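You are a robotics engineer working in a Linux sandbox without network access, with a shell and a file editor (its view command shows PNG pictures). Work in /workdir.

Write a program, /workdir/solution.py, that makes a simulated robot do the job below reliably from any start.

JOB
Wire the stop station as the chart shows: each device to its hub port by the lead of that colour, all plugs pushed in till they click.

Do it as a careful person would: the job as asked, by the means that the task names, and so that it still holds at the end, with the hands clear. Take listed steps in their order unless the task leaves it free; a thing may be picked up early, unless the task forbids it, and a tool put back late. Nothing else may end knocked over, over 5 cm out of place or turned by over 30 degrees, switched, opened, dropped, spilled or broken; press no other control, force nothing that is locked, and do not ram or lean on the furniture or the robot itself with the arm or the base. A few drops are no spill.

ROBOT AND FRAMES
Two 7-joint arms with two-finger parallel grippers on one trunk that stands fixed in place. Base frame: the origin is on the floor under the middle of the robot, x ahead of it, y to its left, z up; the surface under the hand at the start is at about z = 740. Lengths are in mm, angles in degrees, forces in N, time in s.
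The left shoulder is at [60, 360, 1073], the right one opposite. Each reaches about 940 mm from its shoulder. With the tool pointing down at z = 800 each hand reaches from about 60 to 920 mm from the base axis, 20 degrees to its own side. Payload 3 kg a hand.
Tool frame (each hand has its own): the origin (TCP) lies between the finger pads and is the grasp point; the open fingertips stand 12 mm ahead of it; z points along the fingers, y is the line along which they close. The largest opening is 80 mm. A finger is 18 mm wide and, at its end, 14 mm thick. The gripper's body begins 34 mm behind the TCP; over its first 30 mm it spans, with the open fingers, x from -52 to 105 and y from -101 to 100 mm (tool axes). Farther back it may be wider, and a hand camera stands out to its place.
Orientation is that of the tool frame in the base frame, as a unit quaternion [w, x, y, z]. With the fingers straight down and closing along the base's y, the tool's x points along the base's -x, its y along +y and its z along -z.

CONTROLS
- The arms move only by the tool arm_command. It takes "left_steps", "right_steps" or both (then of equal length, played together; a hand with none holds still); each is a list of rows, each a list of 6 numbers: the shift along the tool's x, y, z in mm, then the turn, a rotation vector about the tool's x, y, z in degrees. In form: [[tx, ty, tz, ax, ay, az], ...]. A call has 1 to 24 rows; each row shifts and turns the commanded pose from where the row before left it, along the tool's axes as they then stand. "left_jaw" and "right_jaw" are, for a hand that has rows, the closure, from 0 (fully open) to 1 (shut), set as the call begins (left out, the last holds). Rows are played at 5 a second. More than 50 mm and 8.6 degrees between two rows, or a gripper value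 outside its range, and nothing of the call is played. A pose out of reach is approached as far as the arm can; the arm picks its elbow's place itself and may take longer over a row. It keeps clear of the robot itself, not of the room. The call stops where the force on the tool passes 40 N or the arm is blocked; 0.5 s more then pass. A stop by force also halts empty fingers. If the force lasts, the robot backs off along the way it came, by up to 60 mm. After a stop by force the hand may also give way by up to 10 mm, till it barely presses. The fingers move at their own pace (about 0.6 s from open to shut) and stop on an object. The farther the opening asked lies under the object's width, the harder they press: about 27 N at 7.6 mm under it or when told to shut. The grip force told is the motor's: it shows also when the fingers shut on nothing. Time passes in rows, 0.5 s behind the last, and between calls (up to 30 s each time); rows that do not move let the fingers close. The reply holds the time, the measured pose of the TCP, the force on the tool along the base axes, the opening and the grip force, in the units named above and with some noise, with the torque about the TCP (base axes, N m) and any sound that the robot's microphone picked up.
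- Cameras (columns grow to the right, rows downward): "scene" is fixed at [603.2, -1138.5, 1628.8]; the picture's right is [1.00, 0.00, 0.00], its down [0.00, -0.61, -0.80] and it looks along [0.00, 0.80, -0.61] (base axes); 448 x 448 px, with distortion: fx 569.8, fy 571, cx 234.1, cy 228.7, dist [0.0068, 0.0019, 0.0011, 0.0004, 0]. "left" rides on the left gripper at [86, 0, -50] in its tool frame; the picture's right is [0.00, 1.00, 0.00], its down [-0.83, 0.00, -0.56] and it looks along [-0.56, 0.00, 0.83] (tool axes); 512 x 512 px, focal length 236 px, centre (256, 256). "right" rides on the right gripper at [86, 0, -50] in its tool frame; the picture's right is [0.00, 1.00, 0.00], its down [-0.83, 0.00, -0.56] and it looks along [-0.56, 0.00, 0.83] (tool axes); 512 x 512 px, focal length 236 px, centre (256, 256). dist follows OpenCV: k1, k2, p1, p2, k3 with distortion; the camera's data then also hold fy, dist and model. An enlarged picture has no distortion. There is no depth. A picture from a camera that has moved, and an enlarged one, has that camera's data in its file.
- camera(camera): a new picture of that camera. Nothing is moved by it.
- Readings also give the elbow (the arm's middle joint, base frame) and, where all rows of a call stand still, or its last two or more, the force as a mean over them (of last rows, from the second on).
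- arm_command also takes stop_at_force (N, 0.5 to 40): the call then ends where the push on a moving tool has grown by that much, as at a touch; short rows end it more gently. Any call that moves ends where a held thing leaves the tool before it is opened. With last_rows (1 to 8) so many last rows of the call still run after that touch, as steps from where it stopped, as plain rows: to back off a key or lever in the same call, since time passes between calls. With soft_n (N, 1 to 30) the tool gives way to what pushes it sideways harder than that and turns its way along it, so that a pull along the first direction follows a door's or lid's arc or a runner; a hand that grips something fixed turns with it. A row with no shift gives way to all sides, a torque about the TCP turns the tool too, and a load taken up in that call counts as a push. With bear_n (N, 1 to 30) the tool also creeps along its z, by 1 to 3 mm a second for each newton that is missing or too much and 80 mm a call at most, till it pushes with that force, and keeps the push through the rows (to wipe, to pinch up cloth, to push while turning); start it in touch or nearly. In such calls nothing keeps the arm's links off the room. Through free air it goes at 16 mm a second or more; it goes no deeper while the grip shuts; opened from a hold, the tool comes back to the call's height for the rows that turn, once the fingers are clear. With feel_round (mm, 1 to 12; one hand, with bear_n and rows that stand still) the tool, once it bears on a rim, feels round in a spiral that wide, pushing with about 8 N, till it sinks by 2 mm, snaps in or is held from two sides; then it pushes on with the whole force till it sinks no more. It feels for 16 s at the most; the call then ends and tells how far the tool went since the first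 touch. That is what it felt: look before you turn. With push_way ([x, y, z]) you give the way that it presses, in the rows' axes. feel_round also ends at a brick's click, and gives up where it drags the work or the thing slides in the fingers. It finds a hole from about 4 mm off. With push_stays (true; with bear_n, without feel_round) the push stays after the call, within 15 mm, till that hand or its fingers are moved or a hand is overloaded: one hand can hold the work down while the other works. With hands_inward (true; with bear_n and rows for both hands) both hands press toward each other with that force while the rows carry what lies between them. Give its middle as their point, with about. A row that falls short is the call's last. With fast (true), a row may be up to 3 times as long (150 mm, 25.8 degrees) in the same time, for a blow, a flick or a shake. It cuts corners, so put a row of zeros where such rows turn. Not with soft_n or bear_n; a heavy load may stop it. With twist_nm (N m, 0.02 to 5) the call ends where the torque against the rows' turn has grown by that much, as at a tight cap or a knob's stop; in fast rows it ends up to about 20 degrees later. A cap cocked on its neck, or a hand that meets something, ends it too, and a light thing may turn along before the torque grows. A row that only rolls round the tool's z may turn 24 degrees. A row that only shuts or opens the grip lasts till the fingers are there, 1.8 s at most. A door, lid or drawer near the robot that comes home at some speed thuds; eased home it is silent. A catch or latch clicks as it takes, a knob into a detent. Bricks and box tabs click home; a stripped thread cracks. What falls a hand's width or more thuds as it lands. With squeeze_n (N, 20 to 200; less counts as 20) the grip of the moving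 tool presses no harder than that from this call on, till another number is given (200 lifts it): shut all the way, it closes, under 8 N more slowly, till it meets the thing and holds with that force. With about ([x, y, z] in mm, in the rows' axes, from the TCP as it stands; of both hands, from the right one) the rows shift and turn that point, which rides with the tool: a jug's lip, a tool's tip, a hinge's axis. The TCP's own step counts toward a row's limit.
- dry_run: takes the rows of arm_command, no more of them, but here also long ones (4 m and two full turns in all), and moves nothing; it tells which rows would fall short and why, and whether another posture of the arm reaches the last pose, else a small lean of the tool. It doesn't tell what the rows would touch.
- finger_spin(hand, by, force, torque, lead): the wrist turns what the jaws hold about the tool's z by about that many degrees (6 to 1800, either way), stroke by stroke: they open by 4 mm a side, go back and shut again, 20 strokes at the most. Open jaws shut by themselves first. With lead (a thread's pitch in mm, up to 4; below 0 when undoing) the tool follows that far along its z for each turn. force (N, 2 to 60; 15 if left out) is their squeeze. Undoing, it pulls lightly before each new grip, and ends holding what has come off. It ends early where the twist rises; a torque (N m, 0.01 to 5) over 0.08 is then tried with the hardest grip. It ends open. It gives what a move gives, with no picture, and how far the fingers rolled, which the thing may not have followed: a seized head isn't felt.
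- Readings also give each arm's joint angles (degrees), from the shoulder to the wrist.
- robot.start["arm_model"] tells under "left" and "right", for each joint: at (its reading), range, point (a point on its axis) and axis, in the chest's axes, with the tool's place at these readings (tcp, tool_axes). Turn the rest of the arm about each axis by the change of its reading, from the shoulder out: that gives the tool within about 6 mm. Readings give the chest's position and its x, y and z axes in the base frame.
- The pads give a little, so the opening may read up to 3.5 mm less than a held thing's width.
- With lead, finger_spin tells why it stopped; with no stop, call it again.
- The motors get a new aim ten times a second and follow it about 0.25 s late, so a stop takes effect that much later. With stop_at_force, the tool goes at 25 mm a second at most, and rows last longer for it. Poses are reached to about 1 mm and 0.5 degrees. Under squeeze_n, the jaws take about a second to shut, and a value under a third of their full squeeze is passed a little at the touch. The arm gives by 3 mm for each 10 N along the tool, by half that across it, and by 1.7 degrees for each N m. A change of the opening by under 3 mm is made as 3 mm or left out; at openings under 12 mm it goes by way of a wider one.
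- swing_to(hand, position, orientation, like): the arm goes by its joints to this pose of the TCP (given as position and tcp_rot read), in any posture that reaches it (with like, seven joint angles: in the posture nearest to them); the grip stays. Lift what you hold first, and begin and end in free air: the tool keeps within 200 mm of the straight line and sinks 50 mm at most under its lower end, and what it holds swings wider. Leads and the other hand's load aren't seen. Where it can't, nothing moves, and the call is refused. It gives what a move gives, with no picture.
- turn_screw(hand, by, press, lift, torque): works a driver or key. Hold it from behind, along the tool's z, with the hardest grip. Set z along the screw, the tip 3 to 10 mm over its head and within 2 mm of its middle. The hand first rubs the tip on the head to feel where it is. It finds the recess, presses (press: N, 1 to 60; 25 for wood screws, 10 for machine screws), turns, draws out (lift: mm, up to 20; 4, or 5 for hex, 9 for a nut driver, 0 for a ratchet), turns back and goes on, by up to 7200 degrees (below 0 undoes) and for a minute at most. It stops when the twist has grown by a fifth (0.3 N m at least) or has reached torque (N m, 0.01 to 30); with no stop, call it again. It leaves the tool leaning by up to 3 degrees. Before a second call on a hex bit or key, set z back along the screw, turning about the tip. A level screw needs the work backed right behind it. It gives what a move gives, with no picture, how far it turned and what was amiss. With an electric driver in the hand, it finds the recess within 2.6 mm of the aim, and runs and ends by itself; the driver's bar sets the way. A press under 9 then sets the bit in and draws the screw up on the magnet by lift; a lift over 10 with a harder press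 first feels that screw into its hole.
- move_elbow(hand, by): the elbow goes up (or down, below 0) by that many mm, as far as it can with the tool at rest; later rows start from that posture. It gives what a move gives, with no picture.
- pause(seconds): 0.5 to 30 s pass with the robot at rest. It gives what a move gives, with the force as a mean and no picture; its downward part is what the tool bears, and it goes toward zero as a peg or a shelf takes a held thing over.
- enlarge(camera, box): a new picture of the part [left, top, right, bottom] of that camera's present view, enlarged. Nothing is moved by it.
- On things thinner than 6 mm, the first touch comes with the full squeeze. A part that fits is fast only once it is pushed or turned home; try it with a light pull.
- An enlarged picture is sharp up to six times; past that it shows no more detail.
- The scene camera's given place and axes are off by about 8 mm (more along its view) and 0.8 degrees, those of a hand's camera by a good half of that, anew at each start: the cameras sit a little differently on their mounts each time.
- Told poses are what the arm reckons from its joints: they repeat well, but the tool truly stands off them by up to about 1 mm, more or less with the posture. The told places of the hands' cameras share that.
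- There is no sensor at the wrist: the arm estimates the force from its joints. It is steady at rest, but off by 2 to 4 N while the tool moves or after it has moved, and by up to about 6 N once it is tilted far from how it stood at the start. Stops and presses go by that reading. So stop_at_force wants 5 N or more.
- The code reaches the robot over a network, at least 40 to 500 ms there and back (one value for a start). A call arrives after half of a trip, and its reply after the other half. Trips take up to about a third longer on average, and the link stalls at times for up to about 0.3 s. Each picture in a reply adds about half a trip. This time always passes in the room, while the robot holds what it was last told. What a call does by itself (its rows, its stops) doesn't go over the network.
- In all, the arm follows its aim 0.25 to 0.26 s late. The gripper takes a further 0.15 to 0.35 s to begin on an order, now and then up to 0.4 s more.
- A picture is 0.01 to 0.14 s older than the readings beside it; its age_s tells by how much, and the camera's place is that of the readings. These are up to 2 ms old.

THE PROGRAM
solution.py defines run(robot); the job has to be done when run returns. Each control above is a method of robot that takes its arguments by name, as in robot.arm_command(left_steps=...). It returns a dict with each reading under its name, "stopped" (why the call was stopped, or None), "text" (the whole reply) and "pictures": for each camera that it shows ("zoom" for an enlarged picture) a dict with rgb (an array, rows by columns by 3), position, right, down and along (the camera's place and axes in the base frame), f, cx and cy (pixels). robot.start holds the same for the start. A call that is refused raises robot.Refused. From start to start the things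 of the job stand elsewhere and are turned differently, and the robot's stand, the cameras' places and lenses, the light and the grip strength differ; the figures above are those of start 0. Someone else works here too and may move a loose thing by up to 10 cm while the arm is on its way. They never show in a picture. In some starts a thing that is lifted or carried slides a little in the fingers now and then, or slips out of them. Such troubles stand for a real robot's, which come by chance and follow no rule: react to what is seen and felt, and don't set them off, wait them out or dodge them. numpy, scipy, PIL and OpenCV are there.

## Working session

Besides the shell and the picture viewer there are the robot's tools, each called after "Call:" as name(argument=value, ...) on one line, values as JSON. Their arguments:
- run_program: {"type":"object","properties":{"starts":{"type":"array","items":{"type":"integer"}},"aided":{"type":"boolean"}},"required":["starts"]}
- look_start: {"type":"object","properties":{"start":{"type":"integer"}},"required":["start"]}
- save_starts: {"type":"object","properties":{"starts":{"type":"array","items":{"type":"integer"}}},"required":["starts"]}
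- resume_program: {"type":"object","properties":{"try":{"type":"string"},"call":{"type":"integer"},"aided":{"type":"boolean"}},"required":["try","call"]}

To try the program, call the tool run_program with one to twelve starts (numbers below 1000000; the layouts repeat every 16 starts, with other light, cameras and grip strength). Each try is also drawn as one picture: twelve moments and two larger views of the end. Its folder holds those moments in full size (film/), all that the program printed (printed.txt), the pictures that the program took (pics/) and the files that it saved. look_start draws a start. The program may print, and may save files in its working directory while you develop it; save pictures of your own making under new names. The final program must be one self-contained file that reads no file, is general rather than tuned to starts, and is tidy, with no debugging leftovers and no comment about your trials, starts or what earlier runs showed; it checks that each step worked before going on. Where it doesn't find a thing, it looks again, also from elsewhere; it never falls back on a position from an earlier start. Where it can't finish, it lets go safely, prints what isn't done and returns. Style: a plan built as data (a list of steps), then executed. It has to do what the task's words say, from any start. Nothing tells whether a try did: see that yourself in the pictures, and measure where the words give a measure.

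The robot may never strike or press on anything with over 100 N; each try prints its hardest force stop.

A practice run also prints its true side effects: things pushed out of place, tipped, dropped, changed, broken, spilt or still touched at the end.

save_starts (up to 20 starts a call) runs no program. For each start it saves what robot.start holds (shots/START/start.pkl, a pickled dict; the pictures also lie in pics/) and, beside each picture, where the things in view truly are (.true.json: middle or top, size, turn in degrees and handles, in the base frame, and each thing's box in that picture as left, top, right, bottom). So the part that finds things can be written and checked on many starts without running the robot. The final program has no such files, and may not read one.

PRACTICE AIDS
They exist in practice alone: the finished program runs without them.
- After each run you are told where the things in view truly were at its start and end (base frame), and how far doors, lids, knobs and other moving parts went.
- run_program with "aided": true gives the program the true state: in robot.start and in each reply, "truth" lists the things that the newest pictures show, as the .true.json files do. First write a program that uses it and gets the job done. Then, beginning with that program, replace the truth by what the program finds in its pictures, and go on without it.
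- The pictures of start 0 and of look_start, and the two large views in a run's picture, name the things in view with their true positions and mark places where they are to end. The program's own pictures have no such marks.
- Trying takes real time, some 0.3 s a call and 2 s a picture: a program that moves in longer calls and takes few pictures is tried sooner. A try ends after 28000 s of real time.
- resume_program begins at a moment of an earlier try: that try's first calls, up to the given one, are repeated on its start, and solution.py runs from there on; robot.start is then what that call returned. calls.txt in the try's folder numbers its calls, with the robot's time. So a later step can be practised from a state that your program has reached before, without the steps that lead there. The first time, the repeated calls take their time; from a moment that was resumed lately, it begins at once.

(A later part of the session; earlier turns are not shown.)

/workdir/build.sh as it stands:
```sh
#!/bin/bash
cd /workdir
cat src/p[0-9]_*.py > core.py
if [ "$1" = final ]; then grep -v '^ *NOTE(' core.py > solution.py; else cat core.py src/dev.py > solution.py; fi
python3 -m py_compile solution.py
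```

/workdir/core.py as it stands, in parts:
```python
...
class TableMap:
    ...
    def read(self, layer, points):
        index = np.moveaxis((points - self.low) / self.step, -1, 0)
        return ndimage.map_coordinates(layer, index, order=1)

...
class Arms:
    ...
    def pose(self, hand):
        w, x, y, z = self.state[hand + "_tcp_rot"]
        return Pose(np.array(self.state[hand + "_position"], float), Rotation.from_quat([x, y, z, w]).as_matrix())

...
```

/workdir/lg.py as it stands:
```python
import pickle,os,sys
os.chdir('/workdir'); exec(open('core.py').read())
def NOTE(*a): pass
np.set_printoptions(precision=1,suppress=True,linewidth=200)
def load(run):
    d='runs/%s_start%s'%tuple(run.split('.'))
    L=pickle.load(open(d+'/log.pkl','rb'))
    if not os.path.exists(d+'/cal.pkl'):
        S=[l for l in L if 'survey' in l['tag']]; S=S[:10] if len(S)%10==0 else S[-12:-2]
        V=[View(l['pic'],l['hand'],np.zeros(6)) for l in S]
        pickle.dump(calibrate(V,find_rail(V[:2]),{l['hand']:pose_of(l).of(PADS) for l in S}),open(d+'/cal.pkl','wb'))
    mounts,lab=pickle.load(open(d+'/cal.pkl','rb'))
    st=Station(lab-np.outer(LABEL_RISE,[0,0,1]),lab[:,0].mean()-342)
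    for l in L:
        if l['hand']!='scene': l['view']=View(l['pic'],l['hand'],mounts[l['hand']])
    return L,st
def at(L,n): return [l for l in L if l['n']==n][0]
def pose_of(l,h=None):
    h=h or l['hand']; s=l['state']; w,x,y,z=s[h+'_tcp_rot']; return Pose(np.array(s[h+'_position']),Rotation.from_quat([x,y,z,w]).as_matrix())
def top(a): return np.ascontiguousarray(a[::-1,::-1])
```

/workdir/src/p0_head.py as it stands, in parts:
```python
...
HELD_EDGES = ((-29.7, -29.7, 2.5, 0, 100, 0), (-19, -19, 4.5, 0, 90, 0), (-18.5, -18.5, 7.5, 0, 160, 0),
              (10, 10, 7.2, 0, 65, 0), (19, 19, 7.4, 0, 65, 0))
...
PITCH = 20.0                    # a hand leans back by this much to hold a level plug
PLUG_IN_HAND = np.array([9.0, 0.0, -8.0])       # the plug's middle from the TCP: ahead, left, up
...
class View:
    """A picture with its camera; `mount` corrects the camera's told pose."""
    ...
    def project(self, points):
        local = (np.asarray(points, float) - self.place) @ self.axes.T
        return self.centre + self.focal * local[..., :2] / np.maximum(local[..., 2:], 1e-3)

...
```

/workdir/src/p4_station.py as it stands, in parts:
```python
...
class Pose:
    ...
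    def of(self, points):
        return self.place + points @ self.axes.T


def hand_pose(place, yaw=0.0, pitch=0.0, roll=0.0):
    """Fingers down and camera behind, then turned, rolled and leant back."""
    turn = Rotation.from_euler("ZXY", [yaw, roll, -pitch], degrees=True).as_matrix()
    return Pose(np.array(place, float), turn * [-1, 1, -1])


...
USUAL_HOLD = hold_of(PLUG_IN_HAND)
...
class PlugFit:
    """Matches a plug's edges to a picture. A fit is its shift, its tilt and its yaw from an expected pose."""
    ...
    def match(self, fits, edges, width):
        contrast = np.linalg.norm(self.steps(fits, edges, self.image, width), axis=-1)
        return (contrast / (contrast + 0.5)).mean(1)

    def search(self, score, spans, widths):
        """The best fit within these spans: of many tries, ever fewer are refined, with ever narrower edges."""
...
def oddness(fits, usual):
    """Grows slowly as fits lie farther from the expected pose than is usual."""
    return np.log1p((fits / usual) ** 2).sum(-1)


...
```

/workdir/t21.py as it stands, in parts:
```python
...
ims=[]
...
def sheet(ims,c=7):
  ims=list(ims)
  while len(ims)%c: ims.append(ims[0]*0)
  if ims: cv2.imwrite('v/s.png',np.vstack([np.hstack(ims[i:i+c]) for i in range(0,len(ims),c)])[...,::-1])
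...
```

View /workdir/v/s.png

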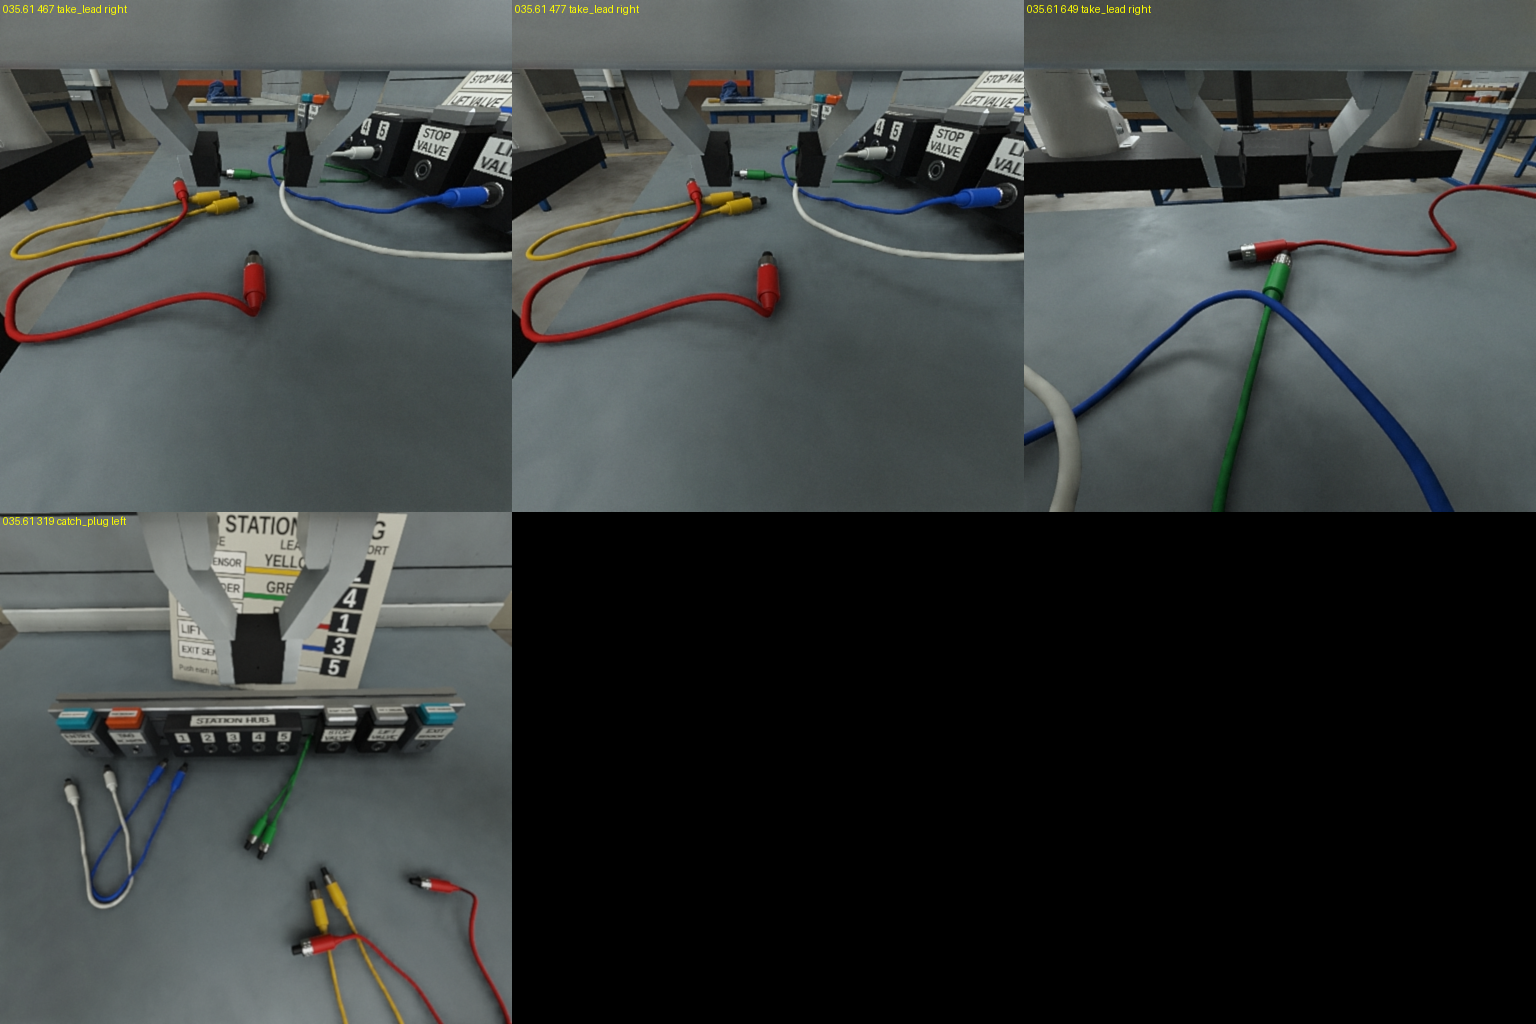

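```bash
cd /workdir && cat mkhold.py t37.py h0.py
```

```text
exec(open('lg.py').read())
import glob
D=[]
for r in sys.argv[1:]:
  for d in sorted(glob.glob('runs/%s_start*'%r)):
    run='%s.%s'%(r,d.split('start')[1])
    try: L,st=load(run)
    except Exception as e: print(run,e); continue
    seen=[]
    for l in L:
        if l['box']==PLUG_BOX and l['truth']:
            p=pose_of(l); ps=[t for t in l['truth'] if 'plug' in t['name']]
            if not ps: continue
            t=min(ps,key=lambda t:np.linalg.norm(t['centre']-p.place))
            if np.linalg.norm(t['centre']-p.place)>35: continue
            pic={k:(np.asarray(x,np.uint8) if k=='rgb' else x) for k,x in l['pic'].items()}
            mount=pickle.load(open(d+'/cal.pkl','rb'))[0][l['hand']]
            D.append(dict(run=run,n=l['n'],pic=pic,hand=l['hand'],mount=mount,edge=st.edge,pose=(p.place,p.axes),true=t,colour=t['name'].split()[0]))
pickle.dump(D,open('hold.pkl','wb')); print(len(D))
exec(open('t21.py').read().split("if __name__")[0])
D=pickle.load(open('hold.pkl','rb'))
exec(open(sys.argv[1]).read())
E=[];T=[]
for d in D:
    v=View(d['pic'],d['hand'],d['mount']); t=d['true']; p=Pose(*d['pose']); t0=time.time()
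    lev=p.axes@hand_pose([0,0,0],0,PITCH).axes.T
    find_hold(v,p); T.append(time.time()-t0); fit,m=last[0][2:4]; h=hold_of(fit[:3],*fit[3:])
    e=np.array([*(p.of(h.place)-t['centre'])@lev, np.degrees(np.arccos(-(p.axes@h.axes[:,0])[2]))-t['tilt'],fit[4],m]); E.append(e)
    if abs(e[0])>4 or abs(e[3])>3.5:
        if len(sys.argv)>2: print(d['run'],d['n'],d['colour'],'true',(t['centre']-p.place)@lev,'fit',fit,'err',e)
        ims.append(draw(v,(p.of(h.place),p.axes@h.axes[:,0]),'%s %d'%(d['run'],d['n']),HELD_EDGES))
E=np.array(E); g=abs(E[:,3])<6
print(P,'>6:',(~g).sum(),'>3:',(abs(E[:,3])>3).sum(),'>2:',(abs(E[:,3])>2).sum(),E[g].mean(0),E[g].std(0),'min m',E[g,5].min().round(),'%.1fs'%np.mean(T)); sheet(ims[:24],6)
P={}
```

```bash
cd /workdir && ./build.sh && cp hold.pkl hold_old.pkl && python3 mkhold.py 034 035 && python3 - <<'E'
import pickle
a=pickle.load(open('/workdir/hold.pkl','rb')); b=pickle.load(open('/workdir/hold_old.pkl','rb')); print(len(a),len(b),set(d['run'][:3] for d in b))
E
sed -i 's/find_hold(v,p);/find_hold(v,p,0);/' t37.py; nproc; time python3 t37.py h0.py v
```

```text
260
260 251 {'028', '029'}
2
034.63 162 white true [ -3.7   0.3 -11.6] fit [ 9.2 -0.8  2.5  3.4 -0.1] err [ 12.9  -1.1  14.1 -19.3  -0.1  67.3]
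034.68 281 yellow true [ 12.1  -0.1 -11.9] fit [ 9.8  1.  -9.8  4.9  0. ] err [-2.3  1.1  2.1  3.8  0.  69.9]
035.56 76 blue true [ 7.8  1.1 -2.5] fit [ 9.6  0.3 -4.1 31.7  0.3] err [ 1.8 -0.7 -1.6 -3.5  0.3 63.8]
035.56 193 red true [  9.2   1.  -11.5] fit [ 23.   -0.1  -5.8 -10.8  -1.3] err [ 13.8  -1.    5.8 -13.6  -1.3  75.8]
035.61 87 red true [10.6 -1.3 -9.8] fit [18.2  0.4  0.9 -3.6 -2.3] err [  7.6   1.7  10.7 -54.3  -2.3  69.9]
035.61 97 red true [ 10.8  -1.6 -10.9] fit [17.5 -0.1  0.3 -3.9 -2.6] err [  6.7   1.5  11.2 -54.7  -2.6  69.1]
035.61 102 red true [ 12.7  -1.1 -10.8] fit [10.7 -0.4  1.1 -3.7 -0.9] err [ -2.1   0.7  11.9 -79.2  -0.9  66.2]
035.61 107 red true [ 14.1  -1.2 -10.5] fit [23.2  0.2  0.  -4.2  0.4] err [  9.2   1.4  10.5 -88.5   0.4  64.1]
035.61 167 red true [ 11.4  -1.1 -11.3] fit [12.  -0.1 -1.7 -4.8 -1.9] err [ 0.6  1.   9.6 26.9 -1.9 68. ]
035.61 177 red true [ 11.5  -1.3 -11.1] fit [ 8.6 -0.1 -1.5 -4.6 -1.5] err [-2.8  1.2  9.7 27.6 -1.5 66.2]
035.61 182 red true [  1.8  -1.5 -16.9] fit [12.1  0.6  3.2 -2.6 -0.9] err [10.4  2.1 20.1 72.1 -0.9 53.9]
035.61 704 red true [ 3.2 -1.1 -2.6] fit [11.4  0.3  0.2 -4.  -3.5] err [  8.2   1.4   2.9 -51.8  -3.5  63.3]
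035.61 714 red true [ 3.1 -1.6 -2.3] fit [13.   0.2  0.4 -3.8 -3. ] err [  9.9   1.8   2.7 -51.7  -3.   61.8]
035.61 719 red true [ 3.4 -1.9 -1.8] fit [ 9.1 -0.4  1.1 -3.2 -1. ] err [  5.7   1.5   2.8 -52.3  -1.   57.7]
035.61 755 red true [ 10.2  -1.3 -11.3] fit [11.5  0.6 -9.  -9.4 -2. ] err [ 1.3  1.9  2.3  6.2 -2.  68.5]
035.61 765 red true [ 10.2  -1.4 -11.5] fit [  8.8   1.4  -8.  -10.2  -0.7] err [-1.4  2.8  3.5  4.9 -0.7 71.4]
035.61 770 red true [  8.3  -1.7 -14.2] fit [12.   0.8 -7.4 -8.2 -0.8] err [ 3.7  2.5  6.8 23.9 -0.8 67.6]
035.61 775 red true [ -1.   -1.6 -20. ] fit [ 13.1   0.6  -3.  -11.2  -0.8] err [14.   2.2 17.  61.8 -0.8 55.2]
035.66 78 yellow true [  5.3   0.3 -10.6] fit [ 9.1  0.2 -0.3 -4.7  2. ] err [  3.8  -0.1  10.3 -39.7   2.   64.9]
035.66 130 yellow true [12.1 -0.6 -5.3] fit [10.7  0.4 -7.2 10.3  0.6] err [-1.4  1.  -1.9 -9.5  0.6 60.9]
035.66 263 blue true [10.8 -1.3 -6.8] fit [ 9.7 -0.3 -3.  -3.3  3.6] err [ -1.1   0.9   3.7 -54.5   3.6  61.9]
035.66 461 white true [11.3 -0.4 -5.4] fit [10.7 -0.1 -3.   9.8 -1.3] err [-0.6  0.3  2.4  6.8 -1.3 58.4]
035.71 92 blue true [10.  -0.1 -9.1] fit [ 9.3  1.5  2.3 -3.1  0.2] err [ -0.7   1.6  11.5 -44.9   0.2  63.3]
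035.71 102 blue true [10.5  0.1 -8.6] fit [13.8  1.3  1.9 -3.5 -1.2] err [  3.3   1.2  10.5 -44.6  -1.2  63.1]
035.71 107 blue true [ 8.9 -0.7 -8.6] fit [ 8.8  0.7 -0.4 -5.4  1.6] err [ -0.    1.4   8.2 -77.9   1.6  64.3]
035.71 112 blue true [10.1  0.2 -9. ] fit [ 9.3  0.5 -8.4 -7.8 -2.7] err [ -0.8   0.3   0.7 -90.8  -2.7  55.9]
035.71 168 blue true [ 12.8   0.8 -13. ] fit [ 9.1  0.1 -5.  -6.9 -0.7] err [-3.7 -0.7  8.  24.2 -0.7 65.4]
035.71 178 blue true [ 13.   -0.3 -12.7] fit [18.7  1.4 -6.2 -6.9  0.6] err [ 5.7  1.6  6.5 24.1  0.6 70.7]
035.71 183 blue true [ 13.    0.4 -13.4] fit [11.5  0.4 -3.3 -5.8  0.5] err [-1.5  0.  10.1 29.4  0.5 67. ]
035.71 188 blue true [  3.1   0.1 -19.6] fit [10.7  0.3  1.3 -4.  -1.4] err [ 7.6  0.2 20.9 77.3 -1.4 57.8]
035.71 220 blue true [ 16.8  -0.4 -15. ] fit [ 8.4  0.2 -5.4 -6.1 -1.9] err [-8.3  0.6  9.6 14.1 -1.9 67.2]
035.71 230 blue true [ 16.3   0.8 -15.2] fit [13.1  0.5 -6.9 -7.  -0.8] err [-3.2 -0.3  8.3 14.  -0.8 72.7]
035.71 235 blue true [  1.3   0.5 -26.1] fit [ 11.4   1.3  -4.9 -14.6   0.2] err [10.1  0.8 21.2 68.5  0.2 61.2]
035.71 393 blue true [ 9.5 -0.5 -6.6] fit [ 9.2 -0.9 -1.8 -7.8  0.8] err [ -0.3  -0.3   4.7 -16.9   0.8  67.7]
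{} >6: 31 >3: 34 >2: 37 [-0.7  0.4  0.   0.  -0.  71.4] [0.9 0.7 0.8 0.8 0.5 2.5] min m 63.0 1.0s
real	4m17.580s
user	3m24.183s
sys	1m3.194s
```

View /workdir/v/s.png

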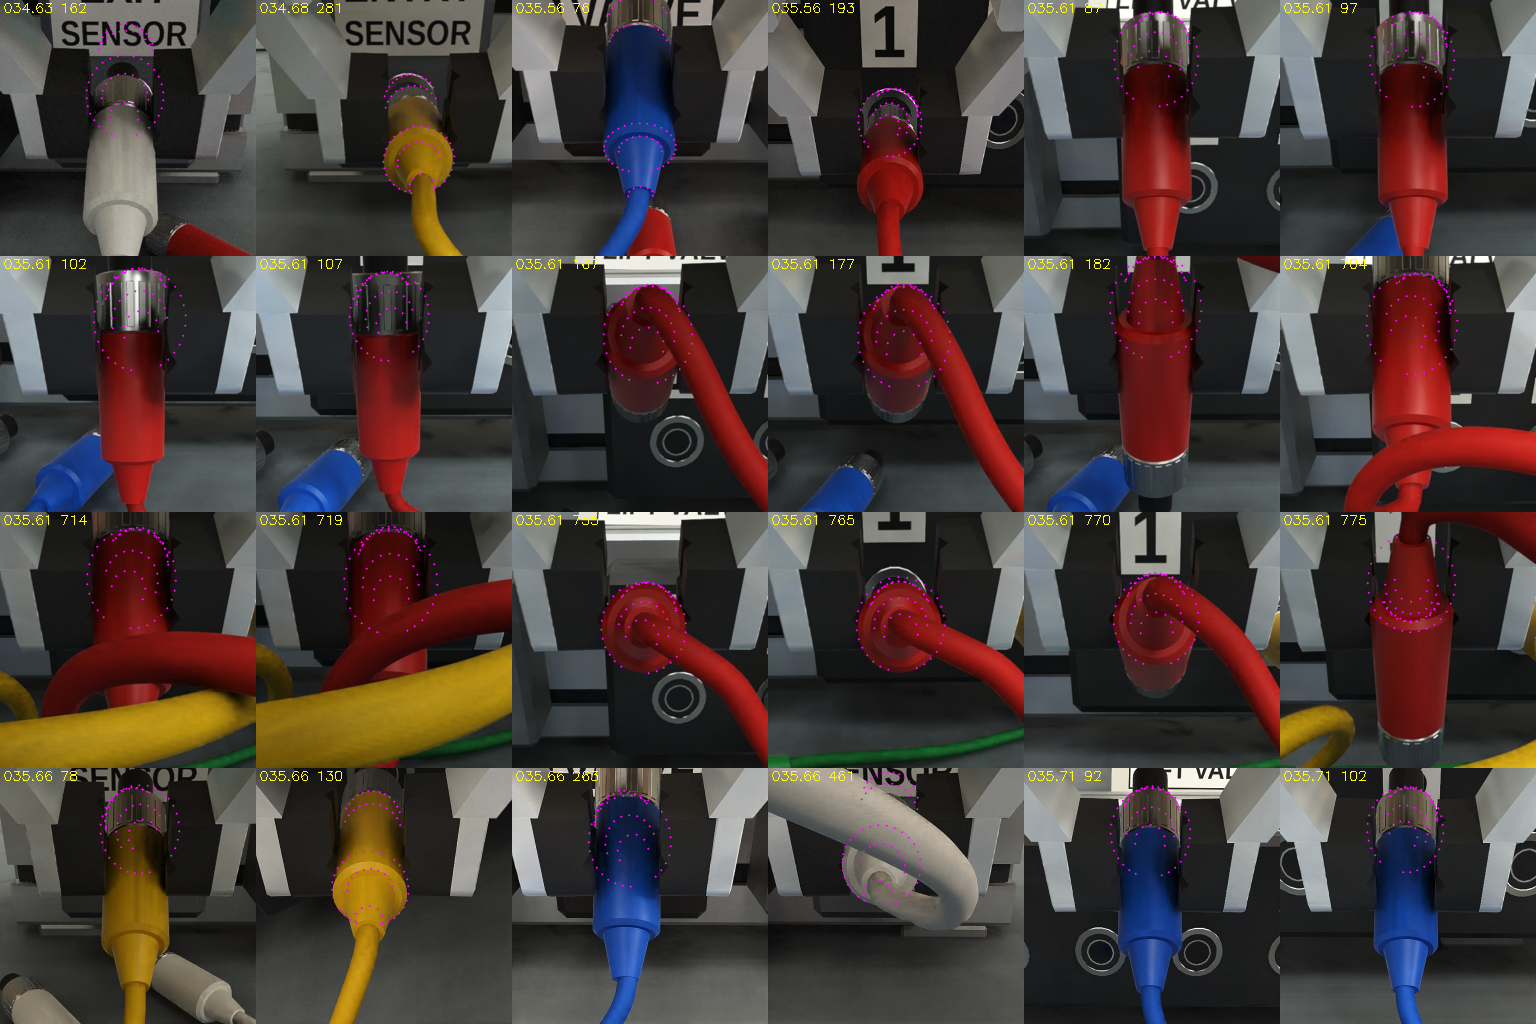

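```bash
cd /workdir && sed -n 1,30p t21.py | cut -c1-220; ls -la v | tail -8
```

```text
exec(open('lg.py').read())
import re,time
last=[None]
def NOTE(*a): last[0]=a
ims=[]
def draw(v,res,lab,edges=HANGING_EDGES):
    im=v.rgb.astype(np.uint8).copy()
    if res is not None:
        al,ra,an,le=edge_points(edges).T[...,None]; m,n=res
        a=np.cross(n,v.place-m); a/=np.linalg.norm(a); o=np.cos(an)*np.cross(a,n)+np.sin(an)*a
        for p in v.project(m+al*n+ra*o): cv2.circle(im,tuple(p.round().astype(int)),2,(255,0,255),-1)
    im=cv2.resize(top(im),(256,256),interpolation=cv2.INTER_AREA); cv2.putText(im,lab,(3,12),0,0.45,(255,255,0),1); return im
def sheet(ims,c=7):
  ims=list(ims)
  while len(ims)%c: ims.append(ims[0]*0)
  if ims: cv2.imwrite('v/s.png',np.vstack([np.hstack(ims[i:i+c]) for i in range(0,len(ims),c)])[...,::-1])
if __name__=='__main__':
  E=[]
  for r in sys.argv[1:]:
    L,st=load(r)
    C=[l for l in L if 'catch' in l['tag'] and l['box']]
    for l in C[::3]:
        pose=pose_of(l); near=pose.place+pose.axes@USUAL_HOLD.place
        t=min([t for t in l['truth'] if 'plug' in t['name'] and t['centre'][2]>820],key=lambda t:np.linalg.norm(t['centre']-near)); col=t['name'].split()[0]
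        t0=time.time()
        try: find_hanging(l['view'],col,st.edge,near,DOWN,40)
        except Trouble: pass
        _,_,res,m,o=last[0]; e=(res[0]-t['centre'])@(pose.axes@USUAL_HOLD.axes); dt=np.degrees(np.arccos(-res[1][2]))-t['tilt']
        if abs(e[0])>5 or abs(e[1:]).max()>2.5 or abs(dt)>3 or m<0.66:
            print(r,l['n'],col,'off',(t['centre']-near).round(),'err',e,'tilt %d%+.0f'%(t['tilt'],dt),'%.2f %.2f'%(m,o),'%.1fs'%(time.time()-t0))
-rw-r--r--  1 agent agent 3979344 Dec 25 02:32 g0.png
-rw-r--r--  1 agent agent 3932867 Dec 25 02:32 g1.png
-rw-r--r--  1 agent agent 3860368 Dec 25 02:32 g2.png
-rw-r--r--  1 agent agent 3853453 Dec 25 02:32 g3.png
-rw-r--r--  1 agent agent      23 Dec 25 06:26 ns
-rw-r--r--  1 agent agent 2038605 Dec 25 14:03 s.png
-rw-r--r--  1 agent agent  429465 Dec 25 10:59 s1.png
-rw-r--r--  1 agent agent       0 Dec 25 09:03 trace.txt
```

```bash
cd /workdir && cat > t42.py <<'E'
exec(open('t21.py').read().split("if __name__")[0])
D=pickle.load(open('hold.pkl','rb'))+pickle.load(open('hold_old.pkl','rb'))
W=[d for d in D if d['colour']=='white'][::5]+[d for d in D if d['colour']!='white'][::50]
for d in W:
    rgb=np.asarray(d['pic']['rgb'],np.float32); g=np.median(rgb,axis=(0,1))
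    ratio=cv2.GaussianBlur((rgb+2)/(g+2),(0,0),1.5)
    v=View(d['pic'],d['hand'],d['mount']); p=Pose(*d['pose']); c=v.project(np.array(d['true']['centre'])-p.axes@USUAL_HOLD.axes[:,0]*15).astype(int)
    r=ratio[c[1]-20:c[1]+20,c[0]-20:c[0]+20].reshape(-1,3)
    print(d['run'],d['colour'],g,np.median(r,0).round(2).tolist(),'%.2f'%np.median(r[:,0]/r[:,2]))
    w=np.clip((ratio[...,0]/ratio[...,2]-1.0)/0.2,0,1)
    ims.append(np.hstack([cv2.resize(top(rgb.astype(np.uint8)),(160,160)),cv2.resize(top(np.dstack([w*255]*3).astype(np.uint8)),(160,160))]))
sheet(ims,5)
E
python3 t42.py
```

```text
034.56 white [53. 61. 58.] [2.319999933242798, 1.8899999856948853, 1.7599999904632568] 1.32
034.58 white [50. 55. 60.] [3.4200000762939453, 3.1700000762939453, 2.950000047683716] 1.15
034.63 white [68. 67. 62.] [2.3499999046325684, 2.319999933242798, 2.299999952316284] 1.02
034.68 white [59. 63. 61.] [2.5899999141693115, 2.390000104904175, 2.240000009536743] 1.16
034.73 white [38. 61. 59.] [3.3299999237060547, 2.130000114440918, 2.059999942779541] 1.63
034.76 white [45. 52. 56.] [3.130000114440918, 2.7899999618530273, 2.630000114440918] 1.19
035.56 white [66. 66. 64.] [2.259999990463257, 2.119999885559082, 1.9800000190734863] 1.14
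035.66 white [24. 26. 22.] [5.429999828338623, 4.789999961853027, 4.880000114440918] 1.11
035.66 white [65. 65. 62.] [2.430000066757202, 2.2899999618530273, 2.1600000858306885] 1.11
028.32 white [67. 70. 68.] [2.049999952316284, 1.9199999570846558, 1.8300000429153442] 1.11
028.32 white [69. 71. 68.] [2.059999942779541, 1.9500000476837158, 1.8700000047683716] 1.10
028.33 white [47. 54. 58.] [2.4200000762939453, 2.2100000381469727, 2.0299999713897705] 1.19
028.37 white [36. 39. 40.] [3.690000057220459, 3.4100000858306885, 3.1500000953674316] 1.17
029.41 white [46. 53. 54.] [2.4600000381469727, 2.259999990463257, 2.069999933242798] 1.19
029.42 white [60. 67. 71.] [2.9100000858306885, 2.690000057220459, 2.4600000381469727] 1.18
029.42 white [62. 69. 73.] [2.6700000762939453, 2.4700000286102295, 2.25] 1.20
029.45 white [69. 74. 79.] [2.1600000858306885, 2.0199999809265137, 1.8700000047683716] 1.16
029.46 white [71. 70. 64.] [1.9299999475479126, 1.8600000143051147, 1.809999942779541] 1.07
029.46 white [38. 42. 45.] [3.109999895095825, 2.6500000953674316, 2.190000057220459] 1.42
029.46 white [35. 37. 41.] [3.559999942779541, 3.190000057220459, 2.5899999141693115] 1.38
029.47 white [36. 35. 35.] [4.409999847412109, 4.28000020980835, 3.9800000190734863] 1.11
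034.56 blue [24. 39. 62.] [0.7799999713897705, 1.0700000524520874, 1.5199999809265137] 0.53
034.66 yellow [39. 38. 22.] [3.799999952316284, 2.8399999141693115, 0.6299999952316284] 6.12
034.76 yellow [34. 37. 34.] [4.139999866485596, 3.130000114440918, 0.5600000023841858] 7.26
035.61 yellow [50. 61. 21.] [2.2799999713897705, 1.4500000476837158, 0.5400000214576721] 4.15
035.71 blue [36. 42. 58.] [0.6600000262260437, 1.5700000524520874, 2.6600000858306885] 0.25
028.34 red [39. 28. 27.] [3.059999942779541, 0.5899999737739563, 0.44999998807907104] 6.92
029.41 yellow [29. 39. 22.] [3.3399999141693115, 1.899999976158142, 0.6700000166893005] 4.68
029.42 green [38. 56. 41.] [0.8999999761581421, 2.200000047683716, 1.190000057220459] 0.76
029.47 green [34. 56. 41.] [0.949999988079071, 1.909999966621399, 1.0800000429153442] 0.88
```

View /workdir/v/s.png

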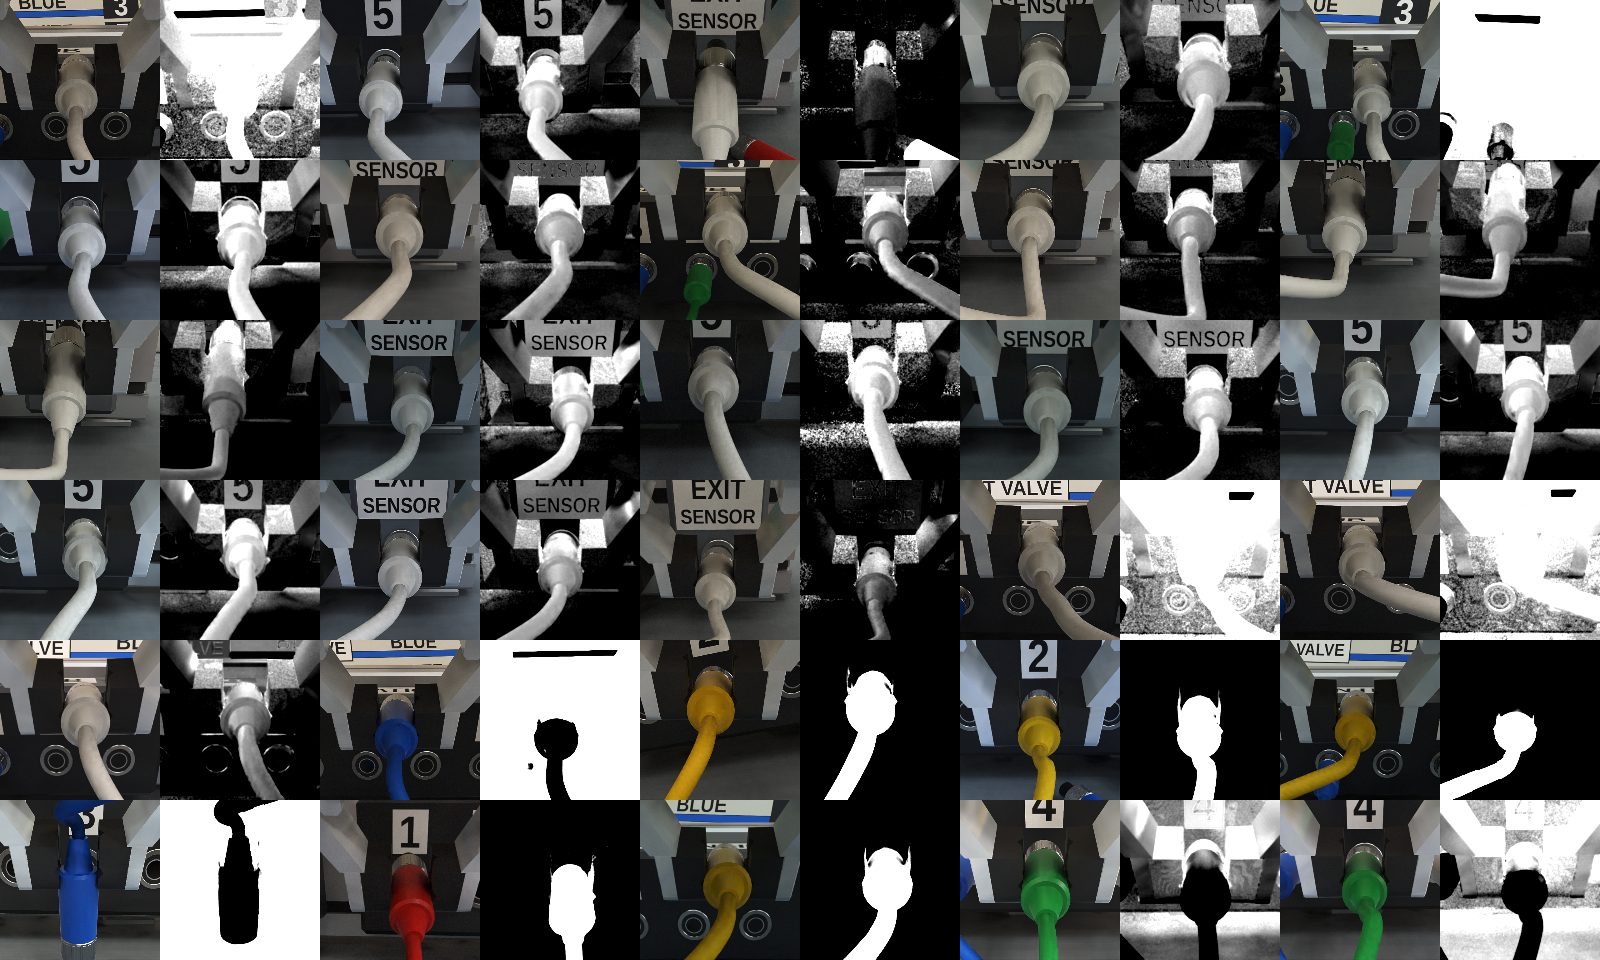

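```bash
cd /workdir && cat > t43.py <<'E'
exec(open('t21.py').read().split("if __name__")[0])
D=pickle.load(open('hold.pkl','rb'))+pickle.load(open('hold_old.pkl','rb'))
W,SP,part=float(sys.argv[1]),float(sys.argv[2]),int(sys.argv[3])
RIM=((-18.5,-18.5,7.5,95,155,0),)
def fh(view,pose):
    fitter = PlugFit(view, Pose(pose.of(USUAL_HOLD.place), pose.axes @ USUAL_HOLD.axes))
    def score(fits, width):
        return (1-W)*fitter.match(fits, HELD_EDGES, width)+W*fitter.match(fits,RIM,width) - 0.012 * oddness(fits, (3, 1, 2, 5, 2))
    fit = fitter.search(score, (12, 1, 10, SP, 0), (0.5, 0.3, 0.2, 0.2))
    return fit+[*PLUG_IN_HAND,0,0],100*fitter.match(fit,HELD_EDGES,0.2)[0],100*fitter.match(fit,RIM,0.2)[0]
R=[]
for i,d in enumerate(D):
    t=d['true']; p=Pose(*d['pose']); lev=p.axes@hand_pose([0,0,0],0,PITCH).axes.T
    true=np.array([*(t['centre']-p.place)@lev, t['tilt']-np.degrees(np.arccos(-(p.axes@USUAL_HOLD.axes[:,0])[2]))])
    odd=abs(true[3])>6 or abs(true[:3]-PLUG_IN_HAND).max()>4 or (d['run'],d['n']) in (('035.56',193),('034.68',281))
    if not odd and i%part: continue
    v=View(d['pic'],d['hand'],d['mount']); fit,m,r=fh(v,p)
    R.append((d['run'],d['n'],d['colour'],true,fit,m,r))
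pickle.dump(R,open('r_%s_%s.pkl'%tuple(sys.argv[1:3]),'wb'))
g=[x for x in R if abs(x[4][3]-x[3][3])<5]; b=[x for x in R if abs(x[4][3]-x[3][3])>=5]
e=np.array([x[4][:4]-x[3] for x in g]); print(sys.argv[1:],len(g),len(b),'err',e.mean(0),e.std(0),'m',np.percentile([x[5] for x in g],[0,2,50]),'rim',np.percentile([x[6] for x in g],[0,2,10,50]))
for x in b: print('  ',*x[:5],'%.0f %.0f'%x[5:])
E
export OMP_NUM_THREADS=1 OPENBLAS_NUM_THREADS=1; (python3 t43.py 0.35 28 4 > o1.txt &  python3 t43.py 0.35 55 4 > o2.txt; wait); cat o1.txt o2.txt
```

```text
['0.35', '28', '4'] 173 34 err [-0.5  0.2 -0.  -0.1] [0.9 0.7 0.7 0.9] m [62.8 64.2 70.4] rim [68.9 73.8 78.2 86.8]
   034.63 162 white [ -3.7   0.3 -11.6  22.7] [ 11.6  -0.9   1.7 -10.   -0.2] 62 80
   035.56 76 blue [ 7.8  1.1 -2.5 35.2] [ 8.7  0.3 -5.9 17.1 -0.7] 56 80
   035.61 87 red [10.6 -1.3 -9.8 50.7] [-2.  -0.1 -7.9  8.1 -0.7] 63 75
   035.61 97 red [ 10.8  -1.6 -10.9  50.9] [ 12.1   0.8 -12.5  36.2   1.4] 58 69
   035.61 102 red [ 12.7  -1.1 -10.8  75.6] [ 9.7 -0.7 -8.3 -7.1 -2.6] 57 54
   035.61 107 red [ 14.1  -1.2 -10.5  84.3] [24.6  0.1 -0.2 -4.4 -0.1] 63 54
   035.61 167 red [ 11.4  -1.1 -11.3 -31.7] [ 14.6   0.3  -4.2 -12.3  -2. ] 64 86
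   035.61 182 red [  1.8  -1.5 -16.9 -74.7] [ 18.    0.2 -14.6  18.3  -1.8] 46 88
   035.61 704 red [ 3.2 -1.1 -2.6 47.9] [  3.6  -0.2  -9.5 -14.9  -2. ] 53 76
   035.61 714 red [ 3.1 -1.6 -2.3 47.9] [ 8.4 -0.5  0.3 -4.1 -4.2] 58 63
   035.61 719 red [ 3.4 -1.9 -1.8 49.1] [ 12.8   0.2  -8.3 -37.7  -0.7] 50 80
   035.61 765 red [ 10.2  -1.4 -11.5 -15. ] [10.9  0.3 -9.  -9.9 -4.4] 68 88
   035.61 770 red [  8.3  -1.7 -14.2 -32.1] [11.4  0.7 -7.3 -9.1 -1.3] 67 80
   035.61 775 red [ -1.   -1.6 -20.  -72.9] [11.8 -0.7  0.4 -7.5 -2. ] 52 79
   035.66 125 yellow [12.1 -0.5 -4.8 18.2] [10.5  0.5 -6.5 11.   0.5] 61 84
   035.66 130 yellow [12.1 -0.6 -5.3 18.8] [10.7  0.3 -7.1 10.5  0.4] 61 83
   035.66 263 blue [10.8 -1.3 -6.8 51.2] [ 14.1  -0.3 -18.   -4.2   0.9] 54 76
   035.71 107 blue [ 8.9 -0.7 -8.6 72.5] [16.2  0.1 -1.5 -5.5 -1.4] 60 60
   035.71 112 blue [10.1  0.2 -9.  82.9] [  7.4   0.2  -5.8 -10.8  -0.8] 52 57
   035.71 168 blue [ 12.8   0.8 -13.  -31. ] [17.8  0.8 -6.2 -7.5 -1.7] 66 77
   035.71 178 blue [ 13.   -0.3 -12.7 -31. ] [18.7  1.  -6.3 -6.9 -0.8] 69 77
   035.71 183 blue [ 13.    0.4 -13.4 -35.3] [13.5  0.8 -3.5 -6.1 -1.5] 67 80
   035.71 188 blue [  3.1   0.1 -19.6 -81.3] [ 10.8   1.1 -14.4  16.9   1.8] 48 81
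   035.71 220 blue [ 16.8  -0.4 -15.  -20.2] [ 11.7   0.2 -10.7 -11.8  -1.1] 65 68
   035.71 230 blue [ 16.3   0.8 -15.2 -21. ] [11.8  0.7 -6.7 -7.1 -1. ] 70 66
   035.71 235 blue [  1.3   0.5 -26.1 -83.1] [20.2  0.3 -2.7 -0.5 -2.8] 59 74
   035.71 393 blue [ 9.5 -0.5 -6.6  9.2] [ 9.9 -0.9 -1.9 -7.6  0.1] 65 61
   028.32 390 green [ 8.3 -0.   4.7  1.1] [  4.5  -0.4  -2.2 -21.9  -1. ] 61 59
   028.34 640 yellow [ 5.5  0.7  1.1 15.1] [ 7.6 -0.1 -0.3  9.5 -1.2] 61 88
   028.37 135 yellow [11.2  0.8  1.8  0.1] [ 10.8   0.5  -4.1 -18.6   0.3] 64 89
   028.37 163 yellow [ 9.7  0.4  1.7 -0.3] [  8.9   0.4  -4.4 -17.9  -0.2] 64 91
   029.43 137 red [ 8.7  0.  -7.3 45. ] [-5.1 -0.1 -6.7  7.4 -0.9] 59 77
   029.45 161 blue [  8.1   0.6 -11.2 -17.5] [  7.   -0.7  -9.4 -12.5  -1. ] 70 86
   029.46 314 white [ 18.2   0.3 -11.2  -5.4] [16.5 -0.  -8.9  4.  -1.6] 62 73
['0.35', '55', '4'] 178 29 err [-0.5  0.2 -0.  -0.1] [1.  0.7 0.7 1. ] m [62.2 63.9 70.5] rim [65.1 70.6 76.6 86.4]
   034.63 162 white [ -3.7   0.3 -11.6  22.7] [20.4 -0.8  4.  -4.1 -1.6] 69 75
   035.61 87 red [10.6 -1.3 -9.8 50.7] [-2.1 -0.1 -7.8  8.1 -0.7] 63 76
   035.61 102 red [ 12.7  -1.1 -10.8  75.6] [10.4 -1.  -9.3 -9.8 -3.5] 58 59
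   035.61 107 red [ 14.1  -1.2 -10.5  84.3] [23.5  0.1 -0.1 -4.5 -0.2] 63 55
   035.61 182 red [  1.8  -1.5 -16.9 -74.7] [ 9.1  1.4 -8.5 42.5 -1.4] 48 77
   035.61 704 red [ 3.2 -1.1 -2.6 47.9] [  8.9   1.3 -10.  -45.   -0.1] 54 83
   035.61 714 red [ 3.1 -1.6 -2.3 47.9] [  9.4   0.8 -10.7 -49.6  -1.4] 53 81
   035.61 719 red [ 3.4 -1.9 -1.8 49.1] [  9.3   0.1  -9.4 -44.9  -0.5] 53 78
   035.61 755 red [ 10.2  -1.3 -11.3 -15.6] [ 11.4  -0.2  -9.3 -10.2  -4.8] 67 87
   035.61 765 red [ 10.2  -1.4 -11.5 -15. ] [11.4  0.2 -9.  -9.6 -4.6] 68 89
   035.61 770 red [  8.3  -1.7 -14.2 -32.1] [11.3  0.7 -7.1 -8.6 -1.4] 67 80
   035.61 775 red [ -1.   -1.6 -20.  -72.9] [10.9 -0.8  1.4 -5.2 -3. ] 55 72
   035.66 125 yellow [12.1 -0.5 -4.8 18.2] [10.2  0.5 -6.5 10.9  0.7] 61 85
   035.66 130 yellow [12.1 -0.6 -5.3 18.8] [10.9  0.2 -7.2 10.3 -0. ] 61 84
   035.71 107 blue [ 8.9 -0.7 -8.6 72.5] [ 9.   0.2  1.5 -4.3 -1.4] 62 54
   035.71 112 blue [10.1  0.2 -9.  82.9] [10.9  0.4  0.3 -8.6 -0.6] 49 76
   035.71 168 blue [ 12.8   0.8 -13.  -31. ] [15.9  1.4 -5.7 -7.4 -0.4] 67 74
   035.71 178 blue [ 13.   -0.3 -12.7 -31. ] [18.3  1.3 -6.1 -7.1  0.1] 70 75
   035.71 183 blue [ 13.    0.4 -13.4 -35.3] [13.9  0.8 -3.6 -6.  -1.5] 67 81
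   035.71 188 blue [  3.1   0.1 -19.6 -81.3] [ 10.6   0.7 -14.3  15.9   0.5] 48 77
   035.71 220 blue [ 16.8  -0.4 -15.  -20.2] [  9.9   0.1 -10.4 -11.9  -1.1] 64 69
   035.71 230 blue [ 16.3   0.8 -15.2 -21. ] [13.5  0.6 -7.  -7.1 -1.1] 71 66
   035.71 235 blue [  1.3   0.5 -26.1 -83.1] [16.6  0.4 -0.8  2.7 -3.3] 59 76
   035.71 393 blue [ 9.5 -0.5 -6.6  9.2] [10.8 -0.7 -2.  -8.   0.4] 66 60
   028.32 390 green [ 8.3 -0.   4.7  1.1] [  4.4  -0.4  -1.9 -21.9  -0.8] 61 61
   028.34 640 yellow [ 5.5  0.7  1.1 15.1] [ 7.2 -0.1 -0.2  9.2 -1.2] 61 88
   028.37 135 yellow [11.2  0.8  1.8  0.1] [ 10.3   0.5  -4.  -18.4   0.7] 65 86
   028.37 163 yellow [ 9.7  0.4  1.7 -0.3] [  9.2   0.5  -4.4 -17.9   0. ] 64 92
   029.45 161 blue [  8.1   0.6 -11.2 -17.5] [  7.9  -0.4  -9.8 -12.1  -0.1] 70 85
```

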